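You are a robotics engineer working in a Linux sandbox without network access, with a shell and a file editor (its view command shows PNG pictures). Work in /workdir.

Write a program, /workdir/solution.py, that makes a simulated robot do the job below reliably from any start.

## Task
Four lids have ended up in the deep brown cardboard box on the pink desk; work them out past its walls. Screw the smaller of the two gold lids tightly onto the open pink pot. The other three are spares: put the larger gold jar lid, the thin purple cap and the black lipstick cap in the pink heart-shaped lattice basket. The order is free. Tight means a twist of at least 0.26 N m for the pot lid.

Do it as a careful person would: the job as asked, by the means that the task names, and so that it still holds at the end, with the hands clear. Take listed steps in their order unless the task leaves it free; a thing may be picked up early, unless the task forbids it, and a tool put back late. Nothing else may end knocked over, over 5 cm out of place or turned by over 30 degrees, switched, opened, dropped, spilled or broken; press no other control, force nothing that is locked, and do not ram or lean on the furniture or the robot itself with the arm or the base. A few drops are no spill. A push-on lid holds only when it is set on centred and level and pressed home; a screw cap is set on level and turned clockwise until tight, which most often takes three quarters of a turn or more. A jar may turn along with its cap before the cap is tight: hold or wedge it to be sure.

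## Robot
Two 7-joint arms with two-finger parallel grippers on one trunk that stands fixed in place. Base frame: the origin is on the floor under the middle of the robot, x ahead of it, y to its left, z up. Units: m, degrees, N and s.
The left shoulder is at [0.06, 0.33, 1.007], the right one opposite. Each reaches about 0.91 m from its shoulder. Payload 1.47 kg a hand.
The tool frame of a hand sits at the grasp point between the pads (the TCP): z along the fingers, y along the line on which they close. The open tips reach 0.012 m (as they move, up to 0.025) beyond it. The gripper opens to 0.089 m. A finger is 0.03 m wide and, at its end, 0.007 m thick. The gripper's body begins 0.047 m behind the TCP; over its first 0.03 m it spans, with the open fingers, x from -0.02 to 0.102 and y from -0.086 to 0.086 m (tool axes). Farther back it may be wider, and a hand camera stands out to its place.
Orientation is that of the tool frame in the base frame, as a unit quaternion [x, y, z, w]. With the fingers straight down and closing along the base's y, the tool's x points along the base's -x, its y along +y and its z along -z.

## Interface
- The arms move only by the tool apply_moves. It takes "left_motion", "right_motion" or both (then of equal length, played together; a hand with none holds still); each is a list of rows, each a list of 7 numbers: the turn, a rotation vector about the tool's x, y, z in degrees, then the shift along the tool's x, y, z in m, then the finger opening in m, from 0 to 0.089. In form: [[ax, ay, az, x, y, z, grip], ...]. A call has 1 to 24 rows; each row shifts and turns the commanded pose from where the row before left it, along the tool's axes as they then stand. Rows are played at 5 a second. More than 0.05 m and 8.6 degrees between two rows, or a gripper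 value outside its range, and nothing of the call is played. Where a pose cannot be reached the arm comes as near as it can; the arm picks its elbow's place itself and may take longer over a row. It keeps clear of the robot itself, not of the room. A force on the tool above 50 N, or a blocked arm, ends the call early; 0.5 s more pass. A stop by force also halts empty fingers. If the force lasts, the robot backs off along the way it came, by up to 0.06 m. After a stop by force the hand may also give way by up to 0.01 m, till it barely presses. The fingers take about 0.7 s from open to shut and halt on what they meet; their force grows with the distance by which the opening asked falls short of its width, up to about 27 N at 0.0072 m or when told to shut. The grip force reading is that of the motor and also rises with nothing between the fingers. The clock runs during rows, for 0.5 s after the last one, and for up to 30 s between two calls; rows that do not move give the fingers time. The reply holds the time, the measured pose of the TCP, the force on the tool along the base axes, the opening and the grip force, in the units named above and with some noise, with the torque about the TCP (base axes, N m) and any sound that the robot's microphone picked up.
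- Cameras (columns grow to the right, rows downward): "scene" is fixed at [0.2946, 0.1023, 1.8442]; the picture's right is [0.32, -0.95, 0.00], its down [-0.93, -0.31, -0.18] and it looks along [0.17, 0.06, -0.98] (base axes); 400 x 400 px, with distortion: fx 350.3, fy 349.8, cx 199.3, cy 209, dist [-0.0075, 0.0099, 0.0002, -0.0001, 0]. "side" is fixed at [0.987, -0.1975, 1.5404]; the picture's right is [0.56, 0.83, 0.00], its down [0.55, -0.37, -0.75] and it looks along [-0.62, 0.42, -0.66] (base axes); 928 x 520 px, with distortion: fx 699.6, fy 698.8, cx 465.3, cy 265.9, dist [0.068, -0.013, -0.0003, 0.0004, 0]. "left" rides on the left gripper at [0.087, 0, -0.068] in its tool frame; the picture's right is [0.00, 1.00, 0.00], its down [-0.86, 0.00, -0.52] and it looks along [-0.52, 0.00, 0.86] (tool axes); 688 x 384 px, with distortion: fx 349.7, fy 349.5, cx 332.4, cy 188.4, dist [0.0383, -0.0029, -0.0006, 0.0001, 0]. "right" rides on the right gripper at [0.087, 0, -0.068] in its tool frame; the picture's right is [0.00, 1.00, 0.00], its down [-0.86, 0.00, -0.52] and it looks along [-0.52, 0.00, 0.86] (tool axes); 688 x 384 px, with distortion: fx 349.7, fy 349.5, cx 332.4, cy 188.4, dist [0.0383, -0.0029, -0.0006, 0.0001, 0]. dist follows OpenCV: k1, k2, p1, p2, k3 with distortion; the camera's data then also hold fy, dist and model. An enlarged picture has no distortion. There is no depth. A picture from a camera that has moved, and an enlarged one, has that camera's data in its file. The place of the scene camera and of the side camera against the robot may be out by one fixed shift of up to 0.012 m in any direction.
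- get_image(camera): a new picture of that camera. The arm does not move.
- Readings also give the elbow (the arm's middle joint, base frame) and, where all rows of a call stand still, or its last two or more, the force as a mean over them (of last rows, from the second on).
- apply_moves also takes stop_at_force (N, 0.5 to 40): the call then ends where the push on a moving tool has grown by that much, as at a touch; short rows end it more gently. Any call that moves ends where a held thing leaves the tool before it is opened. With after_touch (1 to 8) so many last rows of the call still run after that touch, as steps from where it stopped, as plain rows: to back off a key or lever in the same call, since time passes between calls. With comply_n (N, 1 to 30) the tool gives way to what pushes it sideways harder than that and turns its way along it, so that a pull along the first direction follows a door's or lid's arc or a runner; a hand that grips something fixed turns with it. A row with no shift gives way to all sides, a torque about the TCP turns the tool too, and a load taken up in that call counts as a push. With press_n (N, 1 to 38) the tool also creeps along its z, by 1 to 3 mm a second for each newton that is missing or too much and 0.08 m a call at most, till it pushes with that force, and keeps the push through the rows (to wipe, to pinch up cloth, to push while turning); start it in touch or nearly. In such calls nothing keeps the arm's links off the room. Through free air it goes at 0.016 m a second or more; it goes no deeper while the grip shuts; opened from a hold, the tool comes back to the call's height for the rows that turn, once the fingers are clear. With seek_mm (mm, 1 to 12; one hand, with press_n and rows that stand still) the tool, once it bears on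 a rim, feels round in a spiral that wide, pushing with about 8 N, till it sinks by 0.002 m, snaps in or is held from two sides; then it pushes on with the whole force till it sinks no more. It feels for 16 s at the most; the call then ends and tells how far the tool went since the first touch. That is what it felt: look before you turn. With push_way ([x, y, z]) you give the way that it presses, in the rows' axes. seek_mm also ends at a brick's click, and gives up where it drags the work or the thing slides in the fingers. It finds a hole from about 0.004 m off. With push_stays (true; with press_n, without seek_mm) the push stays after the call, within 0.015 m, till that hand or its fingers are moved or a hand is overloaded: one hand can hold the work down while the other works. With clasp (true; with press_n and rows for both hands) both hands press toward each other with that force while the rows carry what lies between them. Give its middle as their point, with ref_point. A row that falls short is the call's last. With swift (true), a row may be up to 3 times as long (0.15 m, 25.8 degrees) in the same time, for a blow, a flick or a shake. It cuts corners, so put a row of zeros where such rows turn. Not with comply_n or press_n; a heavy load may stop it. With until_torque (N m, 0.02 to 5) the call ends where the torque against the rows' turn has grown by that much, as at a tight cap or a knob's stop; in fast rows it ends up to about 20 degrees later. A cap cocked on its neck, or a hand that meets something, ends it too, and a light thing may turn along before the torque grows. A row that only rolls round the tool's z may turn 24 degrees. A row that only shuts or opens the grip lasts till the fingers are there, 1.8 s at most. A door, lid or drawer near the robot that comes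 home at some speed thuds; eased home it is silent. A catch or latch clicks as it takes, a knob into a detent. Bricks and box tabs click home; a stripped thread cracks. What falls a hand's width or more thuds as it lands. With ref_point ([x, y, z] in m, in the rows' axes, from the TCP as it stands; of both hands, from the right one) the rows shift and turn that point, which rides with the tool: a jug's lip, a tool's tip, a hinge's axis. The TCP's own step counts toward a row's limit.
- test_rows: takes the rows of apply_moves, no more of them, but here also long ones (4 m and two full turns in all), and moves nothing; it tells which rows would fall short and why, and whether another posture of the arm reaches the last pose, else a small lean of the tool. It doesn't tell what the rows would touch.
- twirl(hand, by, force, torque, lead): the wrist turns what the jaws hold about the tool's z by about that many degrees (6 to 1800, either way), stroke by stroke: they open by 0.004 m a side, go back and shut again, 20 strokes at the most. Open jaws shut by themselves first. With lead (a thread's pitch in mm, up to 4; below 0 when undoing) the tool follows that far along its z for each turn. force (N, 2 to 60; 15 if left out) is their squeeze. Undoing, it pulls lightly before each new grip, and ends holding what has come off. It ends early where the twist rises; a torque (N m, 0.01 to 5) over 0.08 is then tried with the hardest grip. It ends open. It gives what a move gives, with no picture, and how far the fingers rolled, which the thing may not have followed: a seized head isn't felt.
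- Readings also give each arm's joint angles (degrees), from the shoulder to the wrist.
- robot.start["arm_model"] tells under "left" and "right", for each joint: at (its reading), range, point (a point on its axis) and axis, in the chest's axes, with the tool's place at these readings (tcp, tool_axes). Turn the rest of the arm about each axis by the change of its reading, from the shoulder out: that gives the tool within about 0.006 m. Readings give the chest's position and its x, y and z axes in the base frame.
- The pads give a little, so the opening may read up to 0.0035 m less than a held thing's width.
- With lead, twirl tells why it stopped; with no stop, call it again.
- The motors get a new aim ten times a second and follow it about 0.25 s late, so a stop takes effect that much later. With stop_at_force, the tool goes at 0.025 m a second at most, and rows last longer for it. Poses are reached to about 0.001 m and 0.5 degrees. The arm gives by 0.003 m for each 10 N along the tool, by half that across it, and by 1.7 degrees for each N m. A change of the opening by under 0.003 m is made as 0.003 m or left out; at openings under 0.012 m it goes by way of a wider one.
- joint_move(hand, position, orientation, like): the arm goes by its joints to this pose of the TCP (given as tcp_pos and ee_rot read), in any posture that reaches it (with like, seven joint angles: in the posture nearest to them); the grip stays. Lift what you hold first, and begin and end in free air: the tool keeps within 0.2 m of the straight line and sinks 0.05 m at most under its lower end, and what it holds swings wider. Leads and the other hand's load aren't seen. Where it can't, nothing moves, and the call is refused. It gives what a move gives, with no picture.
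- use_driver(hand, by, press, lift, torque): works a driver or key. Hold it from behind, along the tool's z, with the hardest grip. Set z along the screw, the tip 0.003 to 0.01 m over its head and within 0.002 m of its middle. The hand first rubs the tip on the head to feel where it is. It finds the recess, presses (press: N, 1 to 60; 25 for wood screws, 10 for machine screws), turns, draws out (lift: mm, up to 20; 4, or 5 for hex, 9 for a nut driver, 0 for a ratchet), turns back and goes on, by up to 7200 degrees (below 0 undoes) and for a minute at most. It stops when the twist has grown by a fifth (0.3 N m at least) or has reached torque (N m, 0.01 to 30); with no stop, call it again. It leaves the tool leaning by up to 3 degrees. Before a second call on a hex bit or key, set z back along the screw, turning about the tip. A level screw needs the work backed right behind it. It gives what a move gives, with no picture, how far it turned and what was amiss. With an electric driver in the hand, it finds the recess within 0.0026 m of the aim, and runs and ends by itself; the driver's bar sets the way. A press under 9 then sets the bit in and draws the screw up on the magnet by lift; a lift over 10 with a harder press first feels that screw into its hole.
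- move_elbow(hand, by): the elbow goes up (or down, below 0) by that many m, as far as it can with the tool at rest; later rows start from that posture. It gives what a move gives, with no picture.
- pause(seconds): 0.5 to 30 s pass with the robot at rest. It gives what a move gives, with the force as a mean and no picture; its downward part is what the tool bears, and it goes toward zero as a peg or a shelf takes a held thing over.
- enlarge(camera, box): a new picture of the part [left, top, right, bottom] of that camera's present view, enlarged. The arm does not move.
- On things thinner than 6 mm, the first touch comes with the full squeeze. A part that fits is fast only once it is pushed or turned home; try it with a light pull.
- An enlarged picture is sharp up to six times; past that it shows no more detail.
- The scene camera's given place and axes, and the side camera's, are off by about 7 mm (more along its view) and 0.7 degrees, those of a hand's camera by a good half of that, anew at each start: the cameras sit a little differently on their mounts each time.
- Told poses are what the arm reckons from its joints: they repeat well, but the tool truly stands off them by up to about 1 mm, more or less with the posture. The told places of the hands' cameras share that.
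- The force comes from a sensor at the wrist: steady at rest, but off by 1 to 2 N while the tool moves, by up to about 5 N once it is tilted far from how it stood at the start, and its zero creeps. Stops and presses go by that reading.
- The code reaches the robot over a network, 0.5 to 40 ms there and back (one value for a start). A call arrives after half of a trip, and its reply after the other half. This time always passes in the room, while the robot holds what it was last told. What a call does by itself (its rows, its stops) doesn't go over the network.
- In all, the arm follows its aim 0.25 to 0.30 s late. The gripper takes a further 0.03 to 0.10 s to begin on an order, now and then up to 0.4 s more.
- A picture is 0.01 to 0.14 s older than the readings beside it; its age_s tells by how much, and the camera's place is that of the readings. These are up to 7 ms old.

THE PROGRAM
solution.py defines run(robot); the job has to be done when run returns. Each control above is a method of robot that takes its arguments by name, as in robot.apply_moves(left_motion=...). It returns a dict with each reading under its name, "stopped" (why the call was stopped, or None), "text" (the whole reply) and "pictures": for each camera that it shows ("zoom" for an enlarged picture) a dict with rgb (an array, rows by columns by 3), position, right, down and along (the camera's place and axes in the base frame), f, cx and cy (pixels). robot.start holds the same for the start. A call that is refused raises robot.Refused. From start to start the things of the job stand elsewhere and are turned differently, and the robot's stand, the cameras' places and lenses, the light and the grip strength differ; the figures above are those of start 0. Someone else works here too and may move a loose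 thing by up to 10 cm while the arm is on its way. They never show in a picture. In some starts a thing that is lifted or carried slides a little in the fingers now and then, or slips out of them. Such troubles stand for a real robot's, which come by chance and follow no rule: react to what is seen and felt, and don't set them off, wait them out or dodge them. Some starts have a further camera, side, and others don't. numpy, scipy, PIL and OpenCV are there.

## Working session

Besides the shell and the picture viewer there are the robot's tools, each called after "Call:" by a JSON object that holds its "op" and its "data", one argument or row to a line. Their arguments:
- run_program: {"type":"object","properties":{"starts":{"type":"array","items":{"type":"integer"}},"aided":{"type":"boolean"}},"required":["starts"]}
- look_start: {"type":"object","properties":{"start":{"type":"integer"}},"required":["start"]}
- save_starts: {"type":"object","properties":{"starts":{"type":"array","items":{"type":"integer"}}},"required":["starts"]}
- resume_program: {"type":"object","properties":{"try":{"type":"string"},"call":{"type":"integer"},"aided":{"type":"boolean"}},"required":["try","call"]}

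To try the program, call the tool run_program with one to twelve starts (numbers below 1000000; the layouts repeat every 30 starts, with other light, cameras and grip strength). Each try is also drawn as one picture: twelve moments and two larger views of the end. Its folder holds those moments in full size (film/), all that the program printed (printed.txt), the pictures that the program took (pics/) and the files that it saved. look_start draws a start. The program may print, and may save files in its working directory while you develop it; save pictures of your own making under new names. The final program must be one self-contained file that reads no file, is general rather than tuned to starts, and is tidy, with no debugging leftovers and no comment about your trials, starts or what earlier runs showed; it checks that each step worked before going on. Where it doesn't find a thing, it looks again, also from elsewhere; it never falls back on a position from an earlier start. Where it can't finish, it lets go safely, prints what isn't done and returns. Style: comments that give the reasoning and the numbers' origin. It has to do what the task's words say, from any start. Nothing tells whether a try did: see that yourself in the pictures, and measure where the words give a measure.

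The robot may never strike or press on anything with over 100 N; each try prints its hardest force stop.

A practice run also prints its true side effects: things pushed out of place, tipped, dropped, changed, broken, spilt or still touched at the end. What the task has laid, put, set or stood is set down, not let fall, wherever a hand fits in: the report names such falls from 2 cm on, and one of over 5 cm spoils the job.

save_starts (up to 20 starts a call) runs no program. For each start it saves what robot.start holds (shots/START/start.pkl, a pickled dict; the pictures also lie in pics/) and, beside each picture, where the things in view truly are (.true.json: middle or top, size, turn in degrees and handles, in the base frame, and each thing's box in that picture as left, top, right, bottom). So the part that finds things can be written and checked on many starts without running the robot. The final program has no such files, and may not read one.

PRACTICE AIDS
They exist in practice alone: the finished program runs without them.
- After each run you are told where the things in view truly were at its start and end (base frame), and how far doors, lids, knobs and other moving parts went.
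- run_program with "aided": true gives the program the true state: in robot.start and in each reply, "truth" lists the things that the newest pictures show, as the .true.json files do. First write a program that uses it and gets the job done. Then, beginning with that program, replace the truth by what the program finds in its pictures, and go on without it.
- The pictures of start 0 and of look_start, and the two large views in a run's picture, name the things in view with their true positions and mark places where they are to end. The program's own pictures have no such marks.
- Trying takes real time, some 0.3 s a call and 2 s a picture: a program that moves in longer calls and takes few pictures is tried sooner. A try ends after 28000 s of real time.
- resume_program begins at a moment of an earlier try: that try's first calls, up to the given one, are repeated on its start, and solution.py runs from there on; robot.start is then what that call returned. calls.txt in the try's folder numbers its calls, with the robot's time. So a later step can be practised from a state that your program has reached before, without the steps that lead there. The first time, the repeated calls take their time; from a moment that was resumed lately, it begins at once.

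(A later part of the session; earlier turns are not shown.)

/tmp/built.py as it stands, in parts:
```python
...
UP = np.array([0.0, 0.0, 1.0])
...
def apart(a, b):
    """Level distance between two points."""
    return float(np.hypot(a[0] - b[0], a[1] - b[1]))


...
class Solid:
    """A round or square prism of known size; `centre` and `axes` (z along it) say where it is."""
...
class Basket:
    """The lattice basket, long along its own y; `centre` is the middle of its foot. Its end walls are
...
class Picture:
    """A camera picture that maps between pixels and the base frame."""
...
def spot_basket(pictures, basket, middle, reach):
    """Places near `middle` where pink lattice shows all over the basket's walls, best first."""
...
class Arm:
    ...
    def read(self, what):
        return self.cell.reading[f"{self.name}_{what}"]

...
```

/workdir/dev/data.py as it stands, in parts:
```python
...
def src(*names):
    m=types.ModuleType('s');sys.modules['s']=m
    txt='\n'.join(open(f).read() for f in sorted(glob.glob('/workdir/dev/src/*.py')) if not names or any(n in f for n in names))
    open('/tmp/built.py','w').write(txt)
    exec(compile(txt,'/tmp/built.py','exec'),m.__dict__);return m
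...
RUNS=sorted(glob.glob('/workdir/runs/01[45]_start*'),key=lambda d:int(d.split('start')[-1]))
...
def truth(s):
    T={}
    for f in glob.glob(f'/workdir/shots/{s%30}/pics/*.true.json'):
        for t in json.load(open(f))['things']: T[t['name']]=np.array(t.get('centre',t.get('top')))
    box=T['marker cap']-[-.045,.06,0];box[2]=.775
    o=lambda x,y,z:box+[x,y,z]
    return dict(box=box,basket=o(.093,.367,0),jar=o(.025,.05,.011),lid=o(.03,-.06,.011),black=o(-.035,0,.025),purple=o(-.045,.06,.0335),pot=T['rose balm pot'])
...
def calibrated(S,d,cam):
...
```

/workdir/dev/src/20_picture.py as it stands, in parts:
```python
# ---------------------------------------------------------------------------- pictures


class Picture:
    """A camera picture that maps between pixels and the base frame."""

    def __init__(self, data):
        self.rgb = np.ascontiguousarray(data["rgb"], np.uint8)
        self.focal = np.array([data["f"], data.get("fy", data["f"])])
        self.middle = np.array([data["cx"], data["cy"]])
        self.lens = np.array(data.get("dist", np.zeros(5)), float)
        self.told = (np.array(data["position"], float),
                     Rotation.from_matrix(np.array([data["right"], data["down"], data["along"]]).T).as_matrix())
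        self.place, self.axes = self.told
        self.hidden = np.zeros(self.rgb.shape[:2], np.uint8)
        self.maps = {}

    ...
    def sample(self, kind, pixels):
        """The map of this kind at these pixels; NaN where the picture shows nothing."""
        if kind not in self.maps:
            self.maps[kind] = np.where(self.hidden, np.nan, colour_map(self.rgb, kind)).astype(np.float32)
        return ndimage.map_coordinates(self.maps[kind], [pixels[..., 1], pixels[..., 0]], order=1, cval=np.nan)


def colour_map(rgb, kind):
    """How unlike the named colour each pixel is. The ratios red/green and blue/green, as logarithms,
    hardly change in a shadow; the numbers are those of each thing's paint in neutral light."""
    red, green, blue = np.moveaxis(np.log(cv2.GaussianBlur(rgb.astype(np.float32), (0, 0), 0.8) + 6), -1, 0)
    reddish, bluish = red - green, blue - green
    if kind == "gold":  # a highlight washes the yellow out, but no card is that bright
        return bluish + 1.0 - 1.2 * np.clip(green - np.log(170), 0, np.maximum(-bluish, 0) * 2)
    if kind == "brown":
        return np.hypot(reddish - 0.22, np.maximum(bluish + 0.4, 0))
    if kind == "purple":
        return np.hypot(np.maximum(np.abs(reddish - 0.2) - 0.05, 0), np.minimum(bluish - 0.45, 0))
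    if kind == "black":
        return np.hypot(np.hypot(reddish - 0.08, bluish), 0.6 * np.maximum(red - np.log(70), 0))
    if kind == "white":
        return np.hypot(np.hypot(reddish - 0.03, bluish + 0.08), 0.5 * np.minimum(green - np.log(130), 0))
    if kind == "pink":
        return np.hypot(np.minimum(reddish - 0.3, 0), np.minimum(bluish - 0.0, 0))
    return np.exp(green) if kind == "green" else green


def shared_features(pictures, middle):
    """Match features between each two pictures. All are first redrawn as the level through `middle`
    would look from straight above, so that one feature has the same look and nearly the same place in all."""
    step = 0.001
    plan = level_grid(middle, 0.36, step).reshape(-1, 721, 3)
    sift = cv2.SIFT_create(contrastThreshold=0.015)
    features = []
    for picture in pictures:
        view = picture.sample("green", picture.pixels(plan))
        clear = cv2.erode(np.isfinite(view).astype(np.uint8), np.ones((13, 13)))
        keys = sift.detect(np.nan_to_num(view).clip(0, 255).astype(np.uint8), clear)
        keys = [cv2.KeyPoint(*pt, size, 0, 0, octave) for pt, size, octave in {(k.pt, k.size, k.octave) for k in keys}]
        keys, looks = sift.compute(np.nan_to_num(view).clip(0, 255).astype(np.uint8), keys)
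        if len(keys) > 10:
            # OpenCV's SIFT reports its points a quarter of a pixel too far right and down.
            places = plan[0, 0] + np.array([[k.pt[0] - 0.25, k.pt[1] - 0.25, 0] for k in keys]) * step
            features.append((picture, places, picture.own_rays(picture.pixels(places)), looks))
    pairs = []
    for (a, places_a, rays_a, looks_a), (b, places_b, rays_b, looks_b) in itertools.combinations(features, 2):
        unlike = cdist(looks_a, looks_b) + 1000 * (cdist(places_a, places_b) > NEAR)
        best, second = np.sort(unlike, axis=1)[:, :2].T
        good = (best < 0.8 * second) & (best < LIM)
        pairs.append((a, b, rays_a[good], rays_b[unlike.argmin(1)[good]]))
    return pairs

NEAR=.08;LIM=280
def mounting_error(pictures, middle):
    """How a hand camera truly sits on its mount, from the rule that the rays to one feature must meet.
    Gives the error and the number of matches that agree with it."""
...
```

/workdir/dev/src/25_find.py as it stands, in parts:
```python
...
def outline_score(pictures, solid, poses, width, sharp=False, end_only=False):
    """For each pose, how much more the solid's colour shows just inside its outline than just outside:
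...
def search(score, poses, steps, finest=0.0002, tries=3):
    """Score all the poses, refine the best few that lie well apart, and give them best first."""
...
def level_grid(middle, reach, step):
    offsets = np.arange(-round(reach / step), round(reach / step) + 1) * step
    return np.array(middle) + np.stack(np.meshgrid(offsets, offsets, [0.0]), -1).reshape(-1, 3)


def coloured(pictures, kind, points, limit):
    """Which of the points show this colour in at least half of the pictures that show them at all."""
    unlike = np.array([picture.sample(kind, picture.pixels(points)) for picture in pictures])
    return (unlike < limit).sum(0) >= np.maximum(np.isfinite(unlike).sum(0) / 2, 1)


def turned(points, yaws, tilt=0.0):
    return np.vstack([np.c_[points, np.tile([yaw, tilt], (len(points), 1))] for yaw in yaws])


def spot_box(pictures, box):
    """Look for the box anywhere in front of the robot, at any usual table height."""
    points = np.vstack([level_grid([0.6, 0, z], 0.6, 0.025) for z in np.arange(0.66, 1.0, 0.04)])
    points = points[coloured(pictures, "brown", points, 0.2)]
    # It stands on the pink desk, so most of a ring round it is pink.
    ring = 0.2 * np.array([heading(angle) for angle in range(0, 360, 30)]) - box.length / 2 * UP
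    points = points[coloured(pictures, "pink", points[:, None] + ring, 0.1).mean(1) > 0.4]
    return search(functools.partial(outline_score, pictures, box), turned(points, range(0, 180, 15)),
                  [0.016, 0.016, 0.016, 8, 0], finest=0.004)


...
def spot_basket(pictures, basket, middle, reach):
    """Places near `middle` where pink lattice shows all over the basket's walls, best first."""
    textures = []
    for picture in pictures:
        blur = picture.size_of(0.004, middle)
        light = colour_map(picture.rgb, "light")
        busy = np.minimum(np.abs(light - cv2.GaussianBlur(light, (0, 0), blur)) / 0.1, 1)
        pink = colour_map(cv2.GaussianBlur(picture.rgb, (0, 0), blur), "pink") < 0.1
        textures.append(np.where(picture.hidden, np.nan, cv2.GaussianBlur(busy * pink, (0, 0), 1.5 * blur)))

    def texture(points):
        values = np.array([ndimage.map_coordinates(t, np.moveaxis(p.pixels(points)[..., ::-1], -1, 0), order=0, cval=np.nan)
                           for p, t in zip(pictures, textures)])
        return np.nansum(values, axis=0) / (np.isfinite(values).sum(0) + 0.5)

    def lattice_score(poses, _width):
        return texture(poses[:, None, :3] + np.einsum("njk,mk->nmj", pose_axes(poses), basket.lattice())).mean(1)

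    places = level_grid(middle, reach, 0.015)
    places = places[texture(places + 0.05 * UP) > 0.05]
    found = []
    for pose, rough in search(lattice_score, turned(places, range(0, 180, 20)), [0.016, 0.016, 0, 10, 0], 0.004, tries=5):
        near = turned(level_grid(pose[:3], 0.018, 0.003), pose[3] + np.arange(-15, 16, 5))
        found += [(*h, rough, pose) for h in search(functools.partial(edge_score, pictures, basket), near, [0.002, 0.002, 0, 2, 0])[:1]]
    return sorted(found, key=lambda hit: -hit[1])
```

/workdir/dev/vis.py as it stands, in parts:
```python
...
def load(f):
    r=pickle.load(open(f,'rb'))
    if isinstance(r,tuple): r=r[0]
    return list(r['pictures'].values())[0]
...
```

```bash
cd /workdir; for r in 011 012 013; do echo "== $r"; sed -n '/^def run/,$p' runs/${r}_start0/solution.py; done; cat runs/013_start0/printed.txt | cut -c1-260 | tail -32
```

```text
== 011
def run(robot):
    b=B(robot);h='right'
    p,R=b.pose(h)
    b.go(h,p,R,.075,hold=2);b.go(h,p+[0,0,.1],R);b.go(h,[.35,-.3,1.05],R)
    h='left'
    R=Rz(45)@DOWN
    b.go(h,[.595,.07,.95],R,0.0)
    b.go(h,[.592,.065,.83],R)
    b.go(h,[.592,.065,.81],R,stop_at_force=4)
    b.go(h,b.pose(h)[0],R,hold=3,press_n=5)
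    b.go(h,b.pose(h)[0]+[.015,-.05,0],R,step=.005,press_n=5)
    b.go(h,b.pose(h)[0]+[0,0,.12],R)
    b.go(h,[.6,.02,.95],Rz(120)@DOWN,.089)
    R=Rz(180)@DOWN@Ry(32)
    b.go(h,[.58,.02,.92],R,.089,hold=2)
    r=robot.get_image(camera=h);c=[t['centre'] for t in r['truth'] if t['name']=='jar lid'][0];print(c)
    p=np.array(c)-R@[-.010,0,.007];p[2]=.7815+.012*np.cos(.558)+.016*np.sin(.558)
    b.go(h,p+[0,0,.1],R);b.go(h,p,R,stop_at_force=4,hold=2)
    b.go(h,p,R,0.,hold=2)
    b.go(h,p+[0,0,.16],R,hold=2);tr(b,h,['jar lid'])
    b.go(h,[.55,.15,1.0],Rz(90)@DOWN);b.go(h,[.6,.3,1.0],DOWN@Ry(-10),hold=2);tr(b,h,['jar lid'])
    R=DOWN@Ry(-10)
    b.go(h,[.665,.387,.98],R,hold=2);tr(b,h,['jar lid']);print(b.last['left_elbow'])
    b.snap('side','side')
== 012
def run(robot):
    b=B(robot);h='left';b.grip[h]=0.
    R=DOWN
    b.go(h,[.652,.387,.95],R,hold=2);tr(b,h,['jar lid'])
    b.go(h,[.652,.387,.87],R,stop_at_force=2);tr(b,h,['jar lid','basket'])
    b.go(h,[.654,.387,.80],R,stop_at_force=2);tr(b,h,['jar lid','basket'])
    b.snap('side','side')
    p=b.pose(h)[0]
    b.go(h,p,R,.089,hold=4);tr(b,h,['jar lid','basket'])
    b.go(h,p+[0,0,.14],R,stop_at_force=3);tr(b,h,['jar lid','basket'])
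    b.go(h,[.663,.387,.93],R,0.,hold=2)
    b.go(h,[.663,.387,.80],R,stop_at_force=2);tr(b,h,['jar lid','basket'])
    b.go(h,[.663,.387,.96],R)
== 013
def run(robot):
    b=B(robot);h='right';b.grip[h]=0.
    p,R=b.pose(h)
    az,beta=105,28
    foot=np.array([p[0],p[1],.775]);up=p[2]-.775
    T=Rz(az)@Ry(-beta)@Rz(-az)
    ax=T@[0,0,1];out=T@Rz(az)@[1,0,0]
    base=foot+[0,0,.04]
    RL=np.c_[ax,np.cross(-out,ax),-out];pL=base+.012*ax+.010*out
    b.go('left',[.4,.25,1.0],None,.08)
    b.go('left',pL+.10*out+[0,0,.05],RL)
    b.go(h,p+[0,0,.02],R)
    b.go(h,base+up*ax,T@R,hold=2);print(yaws(b,h))
    b.go('left',pL+.05*out,RL,hold=2);b.snap('left','l0')
    b.go('left',pL,RL,stop_at_force=4,hold=2);b.snap('left','l1');print(brief(b.last,h))
    b.go('left',pL,RL,0.,hold=3);print(brief(b.last,h));b.snap('side','side')
    for i in range(9):
        r=robot.apply_moves(right_motion=[[0,0,2,0,0,0,0]]*2+[[0]*7]*2)
        print(np.round(np.array(r['right_wrist_torque'])@ax,3),np.round(np.array(r['left_wrist_torque'])@ax,3),brief(r,h),r['left_gripper_width'],yaws(b,h) if i%2 else '')
        if np.array(r['right_wrist_torque'])@ax>.42: break
left go [0.4  0.25 1.  ] err [ 0.4 -0.1  0. ] 0.2 stop None F [-0.1, 0.1, -0.5] T [-0.01, -0.02, 0.0] w 0.08 0.1 J [52.2, -29.7, -32.7, 134.6, -16.4, 72.0, -151.7] t 32.0 []
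left go [0.3749 0.0043 0.9272] err [ 0.3  0.1 -0.5] 0.6 stop None F [-1.2, -0.4, -0.8] T [0.02, -0.07, 0.11] w 0.08 0.0 J [80.3, -17.5, -42.9, 151.7, 112.4, 26.4, -144.4] t 35.6 []
right go [ 0.3986 -0.0841  0.8505] err [-0.2 -0.2 -0.5] 0.1 stop None F [0.0, 0.2, -1.3] T [-0.02, 0.01, 0.0] w 0.0605 24.2 J [62.2, 0.5, -26.2, 137.7, 0.4, 41.6, 137.3] t 36.3 []
right go [ 0.4053 -0.1093  0.864 ] err [0.4 0.4 0.7] 0.1 stop None F [0.1, 0.0, -1.3] T [-0.03, 0.01, 0.01] w 0.0605 25.3 J [56.5, -3.6, -35.0, 141.7, 38.5, 44.5, 94.5] t 38.1 []
[('rose', [0.402, -0.094, 0.835], 91.0, 28), ('pot ', [0.404, -0.103, 0.852], 51.0, 28)]
left go [ 0.3863 -0.0384  0.8538] err [-0.2 -0.2  0.5] 0.2 stop None F [-0.9, -0.2, -0.5] T [0.02, -0.05, 0.06] w 0.08 0.0 J [81.2, 7.7, -42.5, 145.8, 127.2, 44.6, -150.6] t 39.6 []
left go [ 0.3978 -0.081   0.8303] err [-0.3 -0.4  0.1] 0.4 stop None F [-1.3, -0.4, -0.6] T [0.03, -0.08, 0.13] w 0.08 0.0 J [83.4, 19.7, -41.2, 138.9, 133.6, 49.6, -148.5] t 42.6 []
p [0.4056, -0.1088, 0.8647] F [0.0, 0.1, -1.1] T [-0.06, -0.01, 0.0] w 0.0605 J7 94.5 []
left go [ 0.3978 -0.081   0.8303] err [0.1 0.  0.2] 0.4 stop None F [-1.0, -0.3, -0.4] T [0.04, -0.06, 0.11] w 0.0584 27.4 J [83.7, 19.4, -41.2, 138.8, 134.0, 48.5, -148.3] t 44.5 []
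p [0.4055, -0.1088, 0.8647] F [-0.2, -0.1, -1.1] T [-0.03, -0.01, -0.01] w 0.0605 J7 94.5 []
0.233 -0.099 p [0.4056, -0.1084, 0.8644] F [-1.5, -0.5, -0.3] T [-0.01, -0.01, 0.26] w 0.0605 J7 98.1 [] 0.0584 
0.309 -0.232 p [0.4058, -0.1088, 0.8646] F [-1.9, -0.1, -0.9] T [0.06, -0.1, 0.29] w 0.0605 J7 102.1 [] 0.0584 [('rose', [0.401, -0.094, 0.835], 90.0, 28), ('pot ', [0.404, -0.103, 0.852], 44.0, 28)]
0.373 -0.275 p [0.4056, -0.1086, 0.8645] F [-2.0, -0.4, -0.8] T [0.01, -0.08, 0.38] w 0.0605 J7 106.1 [] 0.0584 
0.44 -0.315 p [0.4056, -0.1086, 0.8645] F [-1.9, -0.8, -1.5] T [-0.03, -0.14, 0.43] w 0.0605 J7 109.8 [] 0.0584 [('rose', [0.401, -0.094, 0.835], 90.0, 28), ('pot ', [0.404, -0.103, 0.852], 36.0, 28)]
```

```bash
cd /workdir; cat dev/geo.py; python3 - <<'E'
import json,glob
T={}
for f in glob.glob('shots/0/pics/*.true.json'):
    j=json.load(open(f))
    for t in j['things']: T[t['name']+str(t.get('centre'))]=t
for k,t in T.items():
    if 'finger ring' not in k: print({a:b for a,b in t.items() if a!='box'})
print([k for k in j if k!='things'])
E
```

```text
import numpy as np
from scipy.spatial.transform import Rotation as Rot
DOWN=np.diag([-1.,1,-1])
def Rz(d): return Rot.from_euler('z',d,degrees=True).as_matrix()
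def Ry(d): return Rot.from_euler('y',d,degrees=True).as_matrix()
def Rx(d): return Rot.from_euler('x',d,degrees=True).as_matrix()
def seg(a,b,s=.004):
    a,b=np.array(a,float),np.array(b,float);n=int(np.linalg.norm(b-a)/s)+2
    return a+np.linspace(0,1,n)[:,None]*(b-a)
def prism(poly,axis,half,s=.005):
    """outline poly (u,h) extruded +-half along the other axis"""
    o=np.vstack([seg(poly[i],poly[(i+1)%len(poly)],s)[:-1] for i in range(len(poly))])
    t=np.linspace(-half,half,int(2*half/.008)+2)
    u,h,t=np.repeat(o[:,0],len(t)),np.repeat(o[:,1],len(t)),np.tile(t,len(o))
    return np.c_[u,t,-h] if axis=='x' else np.c_[t,u,-h]
def hand(w):
    a=np.arccos((w/2-.009)/.055);jy,jh=.035+.055*np.cos(a),.091-.055*np.sin(a);tip=jh-.061
    k=a-np.radians(25.5);ky,kh=.035+.056*np.cos(k),.091-.056*np.sin(k)
    i=w/2
    F=np.vstack([prism([(i,tip),(i+.007,tip),(i+.007,tip+.009),(i+.0135,tip+.009),(i+.016,tip+.045),(jy+.006,jh-.003),(i,tip+.045)],'y',.016),
       prism([(jy+.006,jh-.003),(ky,kh),(ky-.003,kh+.006),(.04,.094)],'y',.007)])
    B=[prism([(-.023,.047),(.023,.047),(.0375,.15),(.0375,.18),(-.0375,.18),(-.0375,.15)],'x',.052,.007),
       prism([(.080,.078),(.104,.064),(.115,.085),(.092,.098)],'x',.013),
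       prism([(.035,.115),(.085,.086),(.09,.095),(.037,.126)],'x',.005),
       prism([(-.03,.082),(-.059,.082),(-.059,.118),(-.03,.118)],'x',.02)]
    return np.vstack([F,F*[1,-1,1]]),np.vstack(B)
def sd_box(P,c,yaw,half):
    Q=np.abs((P-c)@Rz(yaw))-half
    return np.linalg.norm(np.maximum(Q,0),axis=-1)+np.minimum(Q.max(-1),0)
def sd_cyl(P,c,r,z0,z1):
    a=np.hypot(P[...,0]-c[0],P[...,1]-c[1])-r;b=np.abs(P[...,2]-(z0+z1)/2)-(z1-z0)/2
    return np.hypot(np.maximum(a,0),np.maximum(b,0))+np.minimum(np.maximum(a,b),0)
def sd_walls(P,c,hx,hy,t,top):
    qx=np.abs(P[...,0]-c[0])-hx;qy=np.abs(P[...,1]-c[1])-hy
    d=np.hypot(np.maximum(qx,0),np.maximum(qy,0))+np.minimum(np.maximum(qx,qy),0)
    a=np.abs(d+t/2)-t/2;b=P[...,2]-top
    return np.hypot(np.maximum(a,0),np.maximum(b,0))+np.minimum(np.maximum(a,b),0)
class Arm:
    def __init__(s,m,chest):
        s.q0=np.radians(m['at']);s.lim=np.radians(m['range']);s.p=np.array(m['point'])+chest;s.a=np.array(m['axis']);s.a/=np.linalg.norm(s.a,axis=1)[:,None]
        s.t=np.array(m['tcp'])+chest;s.R=Rot.from_matrix(np.array(m['tool_axes']).T).as_matrix()
    def fk(s,q):
        Rs=Rot.from_rotvec(s.a*(q-s.q0)[:,None]).as_matrix();R=np.eye(3);t=np.zeros(3);P=[];A=[]
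        for i in range(7):
            P.append(R@s.p[i]+t);A.append(R@s.a[i]);t=t+R@(s.p[i]-Rs[i]@s.p[i]);R=R@Rs[i]
        return R@s.t+t,R@s.R,np.array(P),np.array(A)
    def ik(s,p,R,q,pref=None,it=60):
        q=q.copy()
        for i in range(it):
            t,Q,P,A=s.fk(q);e=np.r_[p-t,.3*Rot.from_matrix(R@Q.T).as_rotvec()]
            J=np.vstack([np.cross(A,t-P).T,.3*A.T]);Ji=J.T@np.linalg.inv(J@J.T+1e-4*np.eye(6))
            dq=Ji@e
            if pref is not None and i<it-10: dq+=(np.eye(7)-Ji@J)@pref(q)
            q=q+dq*min(1,.3/np.abs(dq).max())
        return q,np.linalg.norm(e)
{'name': 'rose balm pot', 'centre': [0.397, -0.086, 0.797], 'size': [0.06, 0.06, 0.044], 'yaw': 96.0, 'tilt': 0, 'foot_top_z': [0.775, 0.819]}
{'name': 'jar lid', 'centre': [0.595, 0.07, 0.786], 'size': [0.082, 0.082, 0.014], 'yaw': -90.0, 'tilt': 0, 'foot_top_z': [0.779, 0.793]}
{'name': 'lattice basket', 'top': [0.663, 0.387, 0.779], 'size': [0.136, 0.08], 'yaw': -90.0}
{'name': 'lipstick cap', 'centre': [0.535, 0.02, 0.8], 'size': [0.022, 0.022, 0.042], 'yaw': -90.0, 'tilt': 0, 'foot_top_z': [0.779, 0.821]}
{'name': 'marker cap', 'centre': [0.525, 0.08, 0.808], 'size': [0.016, 0.016, 0.059], 'yaw': -90.0, 'tilt': 0, 'foot_top_z': [0.779, 0.838]}
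{'name': 'gold hair clip', 'centre': [0.395, 0.232, 0.78], 'size': [0.084, 0.02, 0.011], 'yaw': -2.0, 'tilt': 0, 'foot_top_z': [0.775, 0.786]}
{'name': 'ring tray', 'centre': [0.496, 0.329, 0.791], 'size': [0.2, 0.105, 0.032], 'yaw': -87.0, 'tilt': 0, 'foot_top_z': [0.775, 0.807]}
['time_s']
```

```bash
cd /workdir
python3 - <<'E'
import re
p='/workdir/dev/src/20_picture.py';s=open(p).read()
s=s.replace('''    def __init__(self, data):
        self.rgb = np.ascontiguousarray(data["rgb"], np.uint8)
''','''    def __init__(self, data, cast=None):
        self.rgb = np.ascontiguousarray(data["rgb"], np.uint8)
        self.cast = colour_cast(self.rgb) if cast is None else cast
''')
s=s.replace("colour_map(self.rgb, kind))","colour_map(self.rgb, self.cast, kind))")
a=s.index('def colour_map');b=s.index('def shared_features')
s=s[:a]+'''def log_colours(rgb):
    """The logarithms of red/green, of blue/green and of green. The two ratios hardly change in a shadow."""
    red, green, blue = np.moveaxis(np.log(cv2.GaussianBlur(rgb.astype(np.float32), (0, 0), 0.8) + 6), -1, 0)
    return red - green, blue - green, green


def colour_cast(rgb):
    """What the light and the camera add to the two ratios, judged by the desk's pink."""
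    reddish, bluish, _ = log_colours(rgb)
    desk = (reddish > 0.3) & (reddish + bluish > 0.3) & (rgb[..., 0] > 70) & (rgb.max(-1) < 240)
    return np.median([reddish[desk], bluish[desk]], axis=1) - DESK_PINK if desk.mean() > 0.02 else np.zeros(2)


def colour_map(rgb, cast, kind):
    """How unlike the named colour each pixel is; the numbers are each paint's ratios in neutral light."""
    reddish, bluish, green = log_colours(rgb)
    reddish, bluish = reddish - cast[0], bluish - cast[1]
    if kind == "gold":  # a highlight washes the yellow out, but no card is that bright
        return bluish + 1.0 - 1.2 * np.clip(green - np.log(170), 0, np.maximum(-bluish, 0) * 2)
    if kind == "brown":
        return np.hypot(reddish - 0.22, np.maximum(bluish + 0.4, 0))
    if kind == "purple":  # both ratios grow on its shaded side
        return np.hypot(np.maximum(np.abs(reddish - 0.45 * bluish) - 0.1, 0), np.minimum(bluish - 0.5, 0))
    if kind == "black":
        return np.hypot(np.hypot(reddish - 0.13, bluish), 0.6 * np.maximum(green - np.log(65), 0))
    if kind == "white":
        return np.hypot(np.hypot(reddish - 0.03, bluish + 0.08), 0.5 * np.minimum(green - np.log(130), 0))
    if kind == "pink":
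        return np.hypot(np.minimum(reddish - 0.3, 0), np.minimum(bluish + 0.08, 0))
    return np.exp(green) if kind == "green" else green


'''+s[b:]
s=s.replace('''# ---------------------------------------------------------------------------- pictures
''','''# ---------------------------------------------------------------------------- pictures

DESK_PINK = (0.52, 0.10)  # log(red/green) and log(blue/green) of the desk in neutral light
''')
s=s.replace("\nNEAR=.08;LIM=280\n","\n\n").replace("> NEAR)","> 0.08)").replace("best < LIM","best < 280")
open(p,'w').write(s)
p='/workdir/dev/src/25_find.py';s=open(p).read()
s=s.replace('colour_map(picture.rgb, "light")','colour_map(picture.rgb, picture.cast, "light")').replace('(0, 0), blur), "pink")','(0, 0), blur), picture.cast, "pink")')
s=s.replace('''def spot_box(''','''def thing_score(pictures, thing, poses, width, sharp=False):
    """A standing thing shows its whole outline and that of its top; the pot is told by its balm alone."""
    ends = [True] if thing.colour == "white" else [False] if abs(poses[0, 4]) > 60 else [False, True]
    return np.mean([outline_score(pictures, thing, poses, width, sharp, end_only) for end_only in ends], axis=0)


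def spot_thing(pictures, thing, places):
    """The best pose of a thing that stands or lies on one of these places, and its score."""
    score = functools.partial(thing_score, pictures, thing)
    limit = 0.6 if thing.colour == "gold" else 0.25
    standing = places[coloured(pictures, thing.colour, places + thing.length * UP, limit)]
    found = search(score, turned(standing + thing.length / 2 * UP, [0]), [0.003, 0.003, 0, 0, 0])
    if thing.length > 3 * thing.radius:
        lying = places[coloured(pictures, thing.colour, places + thing.radius * UP, limit)]
        found += search(score, turned(lying + thing.radius * UP, range(0, 180, 15), 90), [0.003, 0.003, 0, 6, 0])
    if not found:
        return None, 0.0
    pose, best = max(found, key=lambda hit: hit[1])
    # Colour is blurred in these cameras, so the last millimetres go by the edges of brightness too.
    near = turned(level_grid(pose[:3], 0.003, 0.001), [pose[3]], pose[4])
    return search(functools.partial(score, sharp=True), near, [0.0005, 0.0005, 0, 0, 0], tries=1)[0][0], best


def spot_box(''')
open(p,'w').write(s)
E
cat > dev/t_things.py <<'E'
import sys,time;sys.path.insert(0,'/workdir/dev')
from data import *
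from functools import partial
np.set_printoptions(suppress=True,linewidth=200,precision=2)
S=src()
pot=S.Solid('pot','white',.0235,.044)
TH=dict(jar=S.Solid('jar','gold',.041,.014),lid=S.Solid('lid','gold',.0305,.014),black=S.Solid('b','black',.011,.042),purple=S.Solid('p','purple',.008,.059),pot=pot)
D=[(int(d.split('start')[-1]),calibrated(S,d,'right'),calibrated(S,d,'left')) for d in RUNS]
E={};t0=time.time()
for s,R,L in D:
    T=truth(s)
    for Q in (R,L):
        c=np.median([p.cast for p in Q],axis=0)
        for p in Q:p.cast=c
    for tag,P in(('R',R[5:6]),('L',L[7:]),('o',R[2:3]),('o',R[0:1]),('o',R[4:5])):
        for n,t in TH.items():
            Q=P
            if n=='pot':
                if tag!='R':continue
                Q=R[6:7]
            g=S.level_grid(T[n]-[0,0,t.length/2]+[.0013,.0017,0],.2,.004)
            p,sc=S.spot_thing(Q,t,g)
            far=g[np.hypot(*(g-T[n]).T[:2])>t.radius+.03]
            q,fs=S.spot_thing(Q,t,far)
            if q is not None and S.apart(q,T[n])<.01: fs=0
            e=(p[:2]-T[n][:2])*1000 if p is not None else [99,99]
            if np.hypot(*e)>4 or fs>.4: print(s,tag,n,np.round(e,1),p is not None and p[4],round(sc,2),'false',round(fs,2),q is not None and q-np.r_[T['box'],0,0])
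            E.setdefault(n+tag,[]).append(np.r_[e,sc,fs])
for n,e in sorted(E.items()):
    e=np.array(e);print('  ',n,'med',np.median(e,0),'max',abs(e).max(0),'min',e[:,2].min().round(2))
print(time.time()-t0)
E
python3 dev/t_things.py
```

```text
0 o black [-1.2 -1. ] 0.0 0.67 false 0.43 [-0.06  0.05  0.02 91.12 90.  ]
0 o black [-0.7 -0.2] 0.0 0.52 false 0.41 [-0.04  0.06  0.02  1.12 90.  ]
1 R lid [1.  0.2] 0.0 0.76 false 0.42 [0.01 0.05 0.01 0.   0.  ]
1 o jar [1.  1.2] 0.0 0.62 false 0.46 [-0.05  0.11  0.01  0.    0.  ]
2 L black [-1.1 -0.5] 0.0 0.89 false 0.4 [-0.2  -0.17  0.03  0.    0.  ]
2 o black [ 0.2 -0.4] 0.0 0.68 false 0.41 [-0.23 -0.16  0.03  0.    0.  ]
2 o purple [ 0.8 -0.2] 0.0 0.93 false 0.4 [-0.2  -0.13  0.03  0.    0.  ]
2 o lid [0.4 0.4] 0.0 0.71 false 0.4 [0.09 0.14 0.01 0.   0.  ]
3 L black [-1.4 -1. ] 0.0 0.76 false 0.44 [-0.2  -0.18  0.03  0.    0.  ]
3 o black [ 0.3 -0.7] 0.0 0.64 false 0.42 [-0.24 -0.17  0.03  0.    0.  ]
3 o lid [ 0.9 -1. ] 0.0 0.72 false 0.4 [0.07 0.14 0.01 0.   0.  ]
4 L black [-0.2 -0.6] 0.0 0.82 false 0.43 [-0.21 -0.19  0.02 44.25 90.  ]
4 o black [0.6 1.5] 0.0 0.45 false 0.41 [-0.21 -0.    0.02 88.88 90.  ]
5 o black [-0.1  0.5] 0.0 0.66 false 0.44 [-0.23 -0.15  0.03  0.    0.  ]
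5 o lid [ 1.4 -3.9] 0.0 0.74 false 0.39 [0.07 0.14 0.01 0.   0.  ]
6 o black [ 0.7 -0.6] 0.0 0.66 false 0.41 [-0.23 -0.15  0.03  0.    0.  ]
6 o purple [ 0.8 -0. ] 0.0 0.92 false 0.43 [-0.2  -0.13  0.03  0.    0.  ]
6 o black [ 0.1 -0.2] 0.0 0.59 false 0.4 [-0.21  0.02  0.02 93.38 90.  ]
7 L black [-0.3  1. ] 0.0 0.78 false 0.42 [ -0.21  -0.18   0.02 115.12  90.  ]
10 L black [-0.8 -1.1] 0.0 0.84 false 0.46 [-0.21 -0.18  0.02 45.38 90.  ]
10 o black [0.7 0.8] 0.0 0.66 false 0.43 [-0.22 -0.14  0.03  0.    0.  ]
14 L black [-0.2 -1.6] 0.0 0.8 false 0.41 [-0.2  -0.18  0.03  0.    0.  ]
22 o purple [-0.1  0.4] 0.0 0.92 false 0.42 [-0.2  -0.13  0.03  0.    0.  ]
22 o lid [ 0.4 -1.7] 0.0 0.68 false 0.41 [0.09 0.15 0.01 0.   0.  ]
29 R lid [-0.  -1.1] 0.0 0.74 false 0.41 [0.02 0.04 0.01 0.   0.  ]
29 L black [0.6 1.1] 0.0 0.78 false 0.44 [ -0.22  -0.18   0.02 112.12  90.  ]
   blackL med [-0.2  -0.24  0.79  0.4 ] max [1.39 1.61 0.89 0.46] min 0.74
   blackR med [0.14 0.17 0.79 0.32] max [1.18 1.32 0.82 0.39] min 0.73
   blacko med [ 0.33 -0.14  0.66  0.36] max [1.58 1.55 0.87 0.44] min 0.45
   jarL med [-0.11 -0.36  0.72  0.34] max [1.58 1.49 0.79 0.39] min 0.6
   jarR med [0.24 0.26 0.74 0.3 ] max [1.2  2.01 0.78 0.33] min 0.63
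   jaro med [0.27 0.17 0.65 0.33] max [1.82 2.18 0.75 0.46] min 0.54
   lidL med [ 0.02 -0.27  0.69  0.36] max [1.95 1.61 0.76 0.39] min 0.57
   lidR med [ 1.02 -1.02  0.77  0.34] max [2.11 1.67 0.82 0.42] min 0.74
   lido med [ 0.86 -0.3   0.72  0.37] max [2.99 3.86 0.78 0.41] min 0.66
   potR med [0.21 0.14 0.7  0.23] max [1.26 1.45 0.76 0.33] min 0.59
   purpleL med [-0.2  -0.02  0.91  0.  ] max [1.89 1.36 0.95 0.  ] min 0.88
   purpleR med [-0.39  0.17  0.9   0.  ] max [1.45 2.07 0.92 0.  ] min 0.88
   purpleo med [0.18 0.57 0.89 0.  ] max [1.89 2.2  0.96 0.43] min 0.78
47.9697687625885
```

```bash
cd /workdir; cat dev/t_box.py; cat dev/t_basket.py; ls shots/3 shots/3/pics
```

```text
import sys,time;sys.path.insert(0,'/workdir/dev')
from data import *
S=src('00','10','15','20','25')
for s in range(30):
    d=pickle.load(open(f'/workdir/shots/{s}/start.pkl','rb'));T=truth(s);out=''
    for cams in(('scene',),('scene','side','right','left')):
        P=[S.Picture(d['pictures'][c]) for c in cams]
        t=time.time();f=S.spot_box(P,S.Box());t=time.time()-t
        p,sc=f[0];other=[round(x[1],2) for x in f if np.linalg.norm(x[0][:3]-p[:3])>.04]
        out+=f'{((p[:3]-T["box"]-[0,0,.045])*1000).round()} {p[3]:.0f} {sc:.2f} {other} {t:.1f}s | '
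    print(s,out)
import sys,time;sys.path.insert(0,'/workdir/dev')
from data import *
from functools import partial
np.set_printoptions(suppress=True,linewidth=200,precision=1)
S=src()
for d in RUNS:
    s=int(d.split('start')[-1]);T=truth(s);L=calibrated(S,d,'left');o=f'{s:2d}'
    for P in(L[:5],L[2:3],L[5:6],L[6:7]):
        t=time.time();f=S.spot_basket(P,S.Basket(),T['box']+[.001,.002,0],.55);t=time.time()-t
        p,sc,rough,p0=f[0];other=max([x[1] for x in f if np.linalg.norm(x[0][:3]-p[:3])>.004]+[0])
        o+=f' | {(p[:2]-T["basket"][:2])*1000} {(p[3]+90)%180-90:.1f} {sc:.2f}/{other:.2f} r{((p0[:2]-T["basket"][:2])*1000).round()}{(p0[3]+90)%180-90:.0f}'
    print(o,round(t,1))
shots/3:
pics
start.pkl

shots/3/pics:
000_left.json
000_left.png
000_left.true.json
000_right.json
000_right.png
000_right.true.json
000_scene.json
000_scene.png
000_scene.true.json
000_side.json
000_side.png
000_side.true.json
```

```bash
cd /workdir; cat > dev/t_basket2.py <<'E'
import sys,time;sys.path.insert(0,'/workdir/dev')
from data import *
np.set_printoptions(suppress=True,linewidth=200,precision=0)
S=src()
for s in range(0,30,2):
    d=pickle.load(open(f'/workdir/shots/{s}/start.pkl','rb'));T=truth(s);o=f'{s:2d}'
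    for cams in(('scene',),('scene','left','right'),('scene','side','right','left')):
        P=[S.Picture(d['pictures'][c]) for c in cams]
        f=S.spot_basket(P,S.Basket(),T['box']+[.001,.002,0],.55)
        k=[i for i,x in enumerate(f) if S.apart(x[0],T['basket'])<.04]
        r=sorted(f,key=lambda x:-x[2]);kr=[i for i,x in enumerate(r) if S.apart(x[0],T['basket'])<.04]
        o+=f' | rank {k[:1]} rough {kr[:1]} {r[0][2]:.2f} {r[1][2]:.2f}'
    print(o)
E
python3 dev/t_basket2.py; python3 dev/t_basket.py | cut -c1-200
```

```text
 0 | rank [0] rough [2] 0.36 0.36 | rank [0] rough [0] 0.53 0.52 | rank [0] rough [0] 0.57 0.57
 2 | rank [0] rough [0] 0.45 0.32 | rank [0] rough [0] 0.56 0.56 | rank [0] rough [0] 0.62 0.59
 4 | rank [] rough [] 0.33 0.33 | rank [0] rough [0] 0.56 0.54 | rank [0] rough [0] 0.56 0.54
 6 | rank [0] rough [1] 0.33 0.31 | rank [0] rough [0] 0.49 0.49 | rank [0] rough [0] 0.54 0.53
 8 | rank [0] rough [0] 0.36 0.33 | rank [0] rough [0] 0.59 0.58 | rank [0] rough [0] 0.64 0.64
10 | rank [1] rough [1] 0.32 0.32 | rank [0] rough [0] 0.48 0.48 | rank [0] rough [0] 0.57 0.56
12 | rank [2] rough [0] 0.39 0.34 | rank [0] rough [0] 0.56 0.56 | rank [0] rough [0] 0.62 0.62
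14 | rank [] rough [] 0.40 0.40 | rank [0] rough [1] 0.51 0.50 | rank [0] rough [0] 0.56 0.55
16 | rank [] rough [] 0.28 0.27 | rank [0] rough [0] 0.54 0.53 | rank [0] rough [0] 0.59 0.59
18 | rank [0] rough [0] 0.46 0.46 | rank [0] rough [0] 0.62 0.62 | rank [0] rough [0] 0.67 0.67
20 | rank [] rough [] 0.38 0.37 | rank [3] rough [0] 0.41 0.38 | rank [0] rough [0] 0.51 0.47
22 | rank [0] rough [0] 0.43 0.38 | rank [0] rough [0] 0.51 0.50 | rank [0] rough [0] 0.56 0.54
24 | rank [0] rough [0] 0.32 0.32 | rank [0] rough [1] 0.53 0.53 | rank [0] rough [0] 0.57 0.54
26 | rank [] rough [] 0.31 0.30 | rank [0] rough [0] 0.57 0.57 | rank [0] rough [0] 0.62 0.60
28 | rank [0] rough [0] 0.39 0.39 | rank [0] rough [0] 0.57 0.57 | rank [0] rough [0] 0.57 0.57
 0 | [ 1.1 -0.1] 0.1 0.25/0.08 r[ 9. -5.]-10 | [ 0.9 -0.2] 0.2 0.38/0.17 r[16. -5.]-22 | [0.8 0.6] -0.1 0.55/0.20 r[-1.  1.]0 | [1.  0.1] -0.1 0.48/0.15 r[ 6. -5.]-2 0.8
 1 | [-1.4 -0.2] 0.2 0.24/0.08 r[ 4. -3.]0 | [-1.5 -0.2] 0.2 0.36/0.16 r[ 12. -11.]-32 | [-1.2  0.3] 0.1 0.55/0.09 r[7. 5.]-2 | [-1.2  0.3] 0.2 0.48/0.15 r[ 3. -6.]-2 0.8
 2 | [-0.5 -0.3] 0.0 0.21/0.05 r[  6. -21.]-8 | [-0.6 -0.1] -0.4 0.34/0.12 r[  5. -16.]-2 | [-0.8  0.1] 0.0 0.50/0.13 r[ 3. -3.]-15 | [-0.9  0.1] 0.0 0.43/0.13 r[ 2. -5.]2 0.8
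 3 | [-1.  -1.1] -0.4 0.23/0.12 r[ 2. -1.]0 | [-1.2 -1.3] -0.5 0.40/0.17 r[ 2. -1.]0 | [-1.4 -1.3] 0.0 0.52/0.13 r[ 2. -5.]-12 | [-1.2 -0.5] 0.0 0.45/0.13 r[ 9. -9.]-28 0.8
 4 | [-0.4  0. ] 0.0 0.24/0.06 r[13. -1.]-8 | [-0.1  0. ] -0.1 0.41/0.15 r[12. -2.]-10 | [-0.6 -0.4] 0.0 0.56/0.21 r[-1. -1.]0 | [-0.4 -0.9] -0.1 0.50/0.16 r[ 4. -7.]-2 0.8
 5 | [ 0.8 -1.3] 0.1 0.22/0.05 r[  4. -24.]-2 | [ 0.8 -1.4] 0.1 0.32/0.15 r[ 8. -1.]-10 | [ 0.6 -0.8] -0.2 0.53/0.14 r[ 5. -2.]-15 | [ 0.6 -1. ] 0.1 0.50/0.15 r[ 2. -9.]0 0.8
 6 | [-0.1  0. ] 0.1 0.22/0.07 r[ 5. -5.]-2 | [-0.4 -0.2] 0.0 0.30/0.16 r[13. -2.]-22 | [-0.2  0.5] -0.4 0.51/0.42 r[6. 6.]-5 | [-0.1  0.5] 0.1 0.47/0.15 r[ 2. -5.]0 0.7
 7 | [-1.   1.1] 0.0 0.22/0.04 r[ 7. -3.]-2 | [-1.2  1.1] 0.2 0.35/0.15 r[ 2. -5.]-2 | [-0.8  1.4] -0.2 0.55/0.13 r[ 1. -1.]0 | [-1.  1.] 0.0 0.50/0.17 r[ 2. -5.]0 0.7
10 | [-0.1 -0.6] -0.2 0.21/0.05 r[16. -3.]-10 | [-0.2 -0.6] -0.5 0.30/0.14 r[20. -5.]-18 | [-0.4 -0.1] -0.2 0.48/0.11 r[ 2. -1.]2 | [ 0.  -0.5] 0.0 0.52/0.15 r[ 2. -5.]-2 0.7
14 | [-0.6 -1.1] 0.0 0.24/0.07 r[ 9. -5.]-10 | [-0.5 -0.9] -0.5 0.39/0.16 r[12. -1.]-10 | [-0.4 -0.9] 0.0 0.53/0.15 r[ 5. -1.]-5 | [-0.4 -1. ] 0.2 0.47/0.14 r[ 2. -6.]0 0.7
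22 | [0.4 0.2] 0.2 0.23/0.09 r[13. -1.]-8 | [0.4 0.4] 0.2 0.35/0.16 r[16. -5.]-20 | [0.4 0.4] 0.1 0.51/0.16 r[10.  6.]-2 | [0.6 0.1] 0.2 0.52/0.15 r[ 2. -9.]0 0.7
29 | [0.5 1.2] 0.0 0.20/0.08 r[ 10. -15.]-15 | [67.4 44.9] 48.9 0.16/0.13 r[63. 29.]58 | [0.2 1.3] 0.0 0.47/0.17 r[2. 7.]5 | [0.5 1.4] 0.2 0.45/0.15 r[ 2. -5.]0 0.7
```

```bash
cd /workdir; for r in 006 007 010; do echo "== $r"; sed -n '/^def run/,$p' runs/${r}_start0/solution.py; done; cat runs/010_start0/printed.txt | cut -c1-250 | tail -14; python3 -c "import scipy,numpy,cv2,sys;print(scipy.__version__,numpy.__version__,cv2.__version__,sys.version)"
```

```text
== 006
def run(robot):
    b=B(robot);h='right'
    R=Rz(-45)@DOWN
    b.go(h,[.6,-.04,.95],R,0.0)
    b.go(h,[.595,-.035,.83],R)
    b.go(h,[.595,-.035,.81],R,stop_at_force=4)
    p=b.pose(h)[0]
    b.go(h,p,R,hold=3,press_n=6)
    b.go(h,b.pose(h)[0]+[-.03,.015,0],R,step=.006,press_n=6)
    b.go(h,b.pose(h)[0]+[0,0,.08],R)
    R=Rz(-55)@DOWN
    b.go(h,[.57,-.025,.9],R,.074,hold=3)
    r=robot.get_image(camera=h);c=[t['centre'] for t in r['truth'] if t['name']=='pot lid'][0];print(c)
    b.go(h,[c[0],c[1],.815],R,hold=2)
    b.go(h,[c[0],c[1],.8],R,stop_at_force=4,hold=2)
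    b.go(h,[c[0],c[1],.8],R,0.0,hold=4)
    b.go(h,[c[0],c[1],.92],R,hold=2)
    b.snap(h,'held')
    R=Rz(-30)@DOWN
    pot=np.array([.397,-.086])
    b.go(h,[*pot,.92],R,hold=2); b.snap(h,'above')
    b.go(h,[*pot,.85],R,hold=2); tr(b,h,['pot'])
    show(b.go(h,[*pot,.82],R,stop_at_force=3),h)
    tr(b,h,['pot'])
    b.last=robot.apply_moves(right_motion=[[0]*7]*4,press_n=8);show(b.last,h)
    tr(b,h,['pot'])
    b.snap('side','side0')
== 007
def run(robot):
    b=B.__new__(B);b.r=robot;h='right'
    for i in range(12):
        r=robot.apply_moves(right_motion=[[0,0,8,0,0,0,0]]*3,press_n=8,until_torque=0.35)
        print(brief(r,h),yaws(b,h) if i%3==2 or r['stopped'] else '')
        if r['stopped']: break
== 010
def run(robot):
    b=B(robot);h='right';g=.022
    p,R=b.pose(h);p=np.array([.399,-.084,.8303])
    b.go(h,p+[0,0,.035],R,g,hold=3)
    b.go(h,p+[0,0,.005],R,stop_at_force=4)
    r=robot.apply_moves(right_motion=[[0,0,0,0,0,0,g]]*6,press_n=35);print(brief(r,h),yaws(b,h))
    for i in range(7):
        r=robot.apply_moves(right_motion=[[0,0,3,0,0,0,g]]*3+[[0,0,0,0,0,0,g]]*2,press_n=35)
        print(brief(r,h),yaws(b,h))
        if r['stopped'] or r['right_wrist_torque'][2]>.5 or r['right_tcp_pos'][2]<.843: break
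right go [ 0.399  -0.084   0.8653] err [-0.2  0.   0.1] 0.0 stop None F [0.1, 0.2, 0.0] T [-0.04, 0.01, 0.0] w 0.0223 0.1 J [57.3, -1.2, -21.3, 136.3, -0.7, 44.9, -41.6] t 40.9 []
right go [ 0.399  -0.084   0.8353] err [ 0.1 -0.1 13.8] 0.2 stop stopped in row 1 (right hand): the force on the tool changed by as much as was asked; the commanded pose now lies on the row's line, as far along as the tool got F [-0.1, -0.2, 0.8] T [
p [0.4015, -0.0826, 0.8484] F [-7.0, -8.2, 34.2] T [-0.31, 0.45, 0.04] w 0.0216 J7 -42.8 [] [('rose', [0.399, -0.084, 0.797], 93.0, 0), ('pot ', [0.399, -0.084, 0.817], 54.0, 0)]
p [0.4022, -0.0819, 0.8481] F [-7.0, -7.0, 35.1] T [-0.3, 0.41, 0.15] w 0.0216 J7 -34.6 [] [('rose', [0.4, -0.083, 0.797], 92.0, 0), ('pot ', [0.4, -0.083, 0.817], 48.0, 0)]
p [0.4038, -0.0807, 0.8477] F [-4.3, -3.9, 34.3] T [-0.33, 0.3, 0.02] w 0.0207 J7 -25.3 [] [('rose', [0.4, -0.082, 0.797], 91.0, 0), ('pot ', [0.4, -0.082, 0.817], 46.0, 0)]
p [0.4059, -0.0801, 0.8442] F [1.1, -1.0, 27.9] T [-0.21, 0.12, 0.02] w 0.0237 J7 -15.9 [] [('rose', [0.4, -0.082, 0.797], 90.0, 0), ('pot ', [0.4, -0.082, 0.817], 46.0, 0)]
p [0.4061, -0.0803, 0.8302] F [5.9, -0.3, 20.6] T [-0.1, 0.03, 0.07] w 0.0524 J7 -8.1 [] [('rose', [0.4, -0.082, 0.797], 90.0, 0), ('pot ', [0.4, -0.082, 0.817], 45.0, 0)]
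1.16.1 2.3.5 4.12.0 3.13.15 (main, Aug  5 2026, 12:25:43) [GCC 15.3.0]
```

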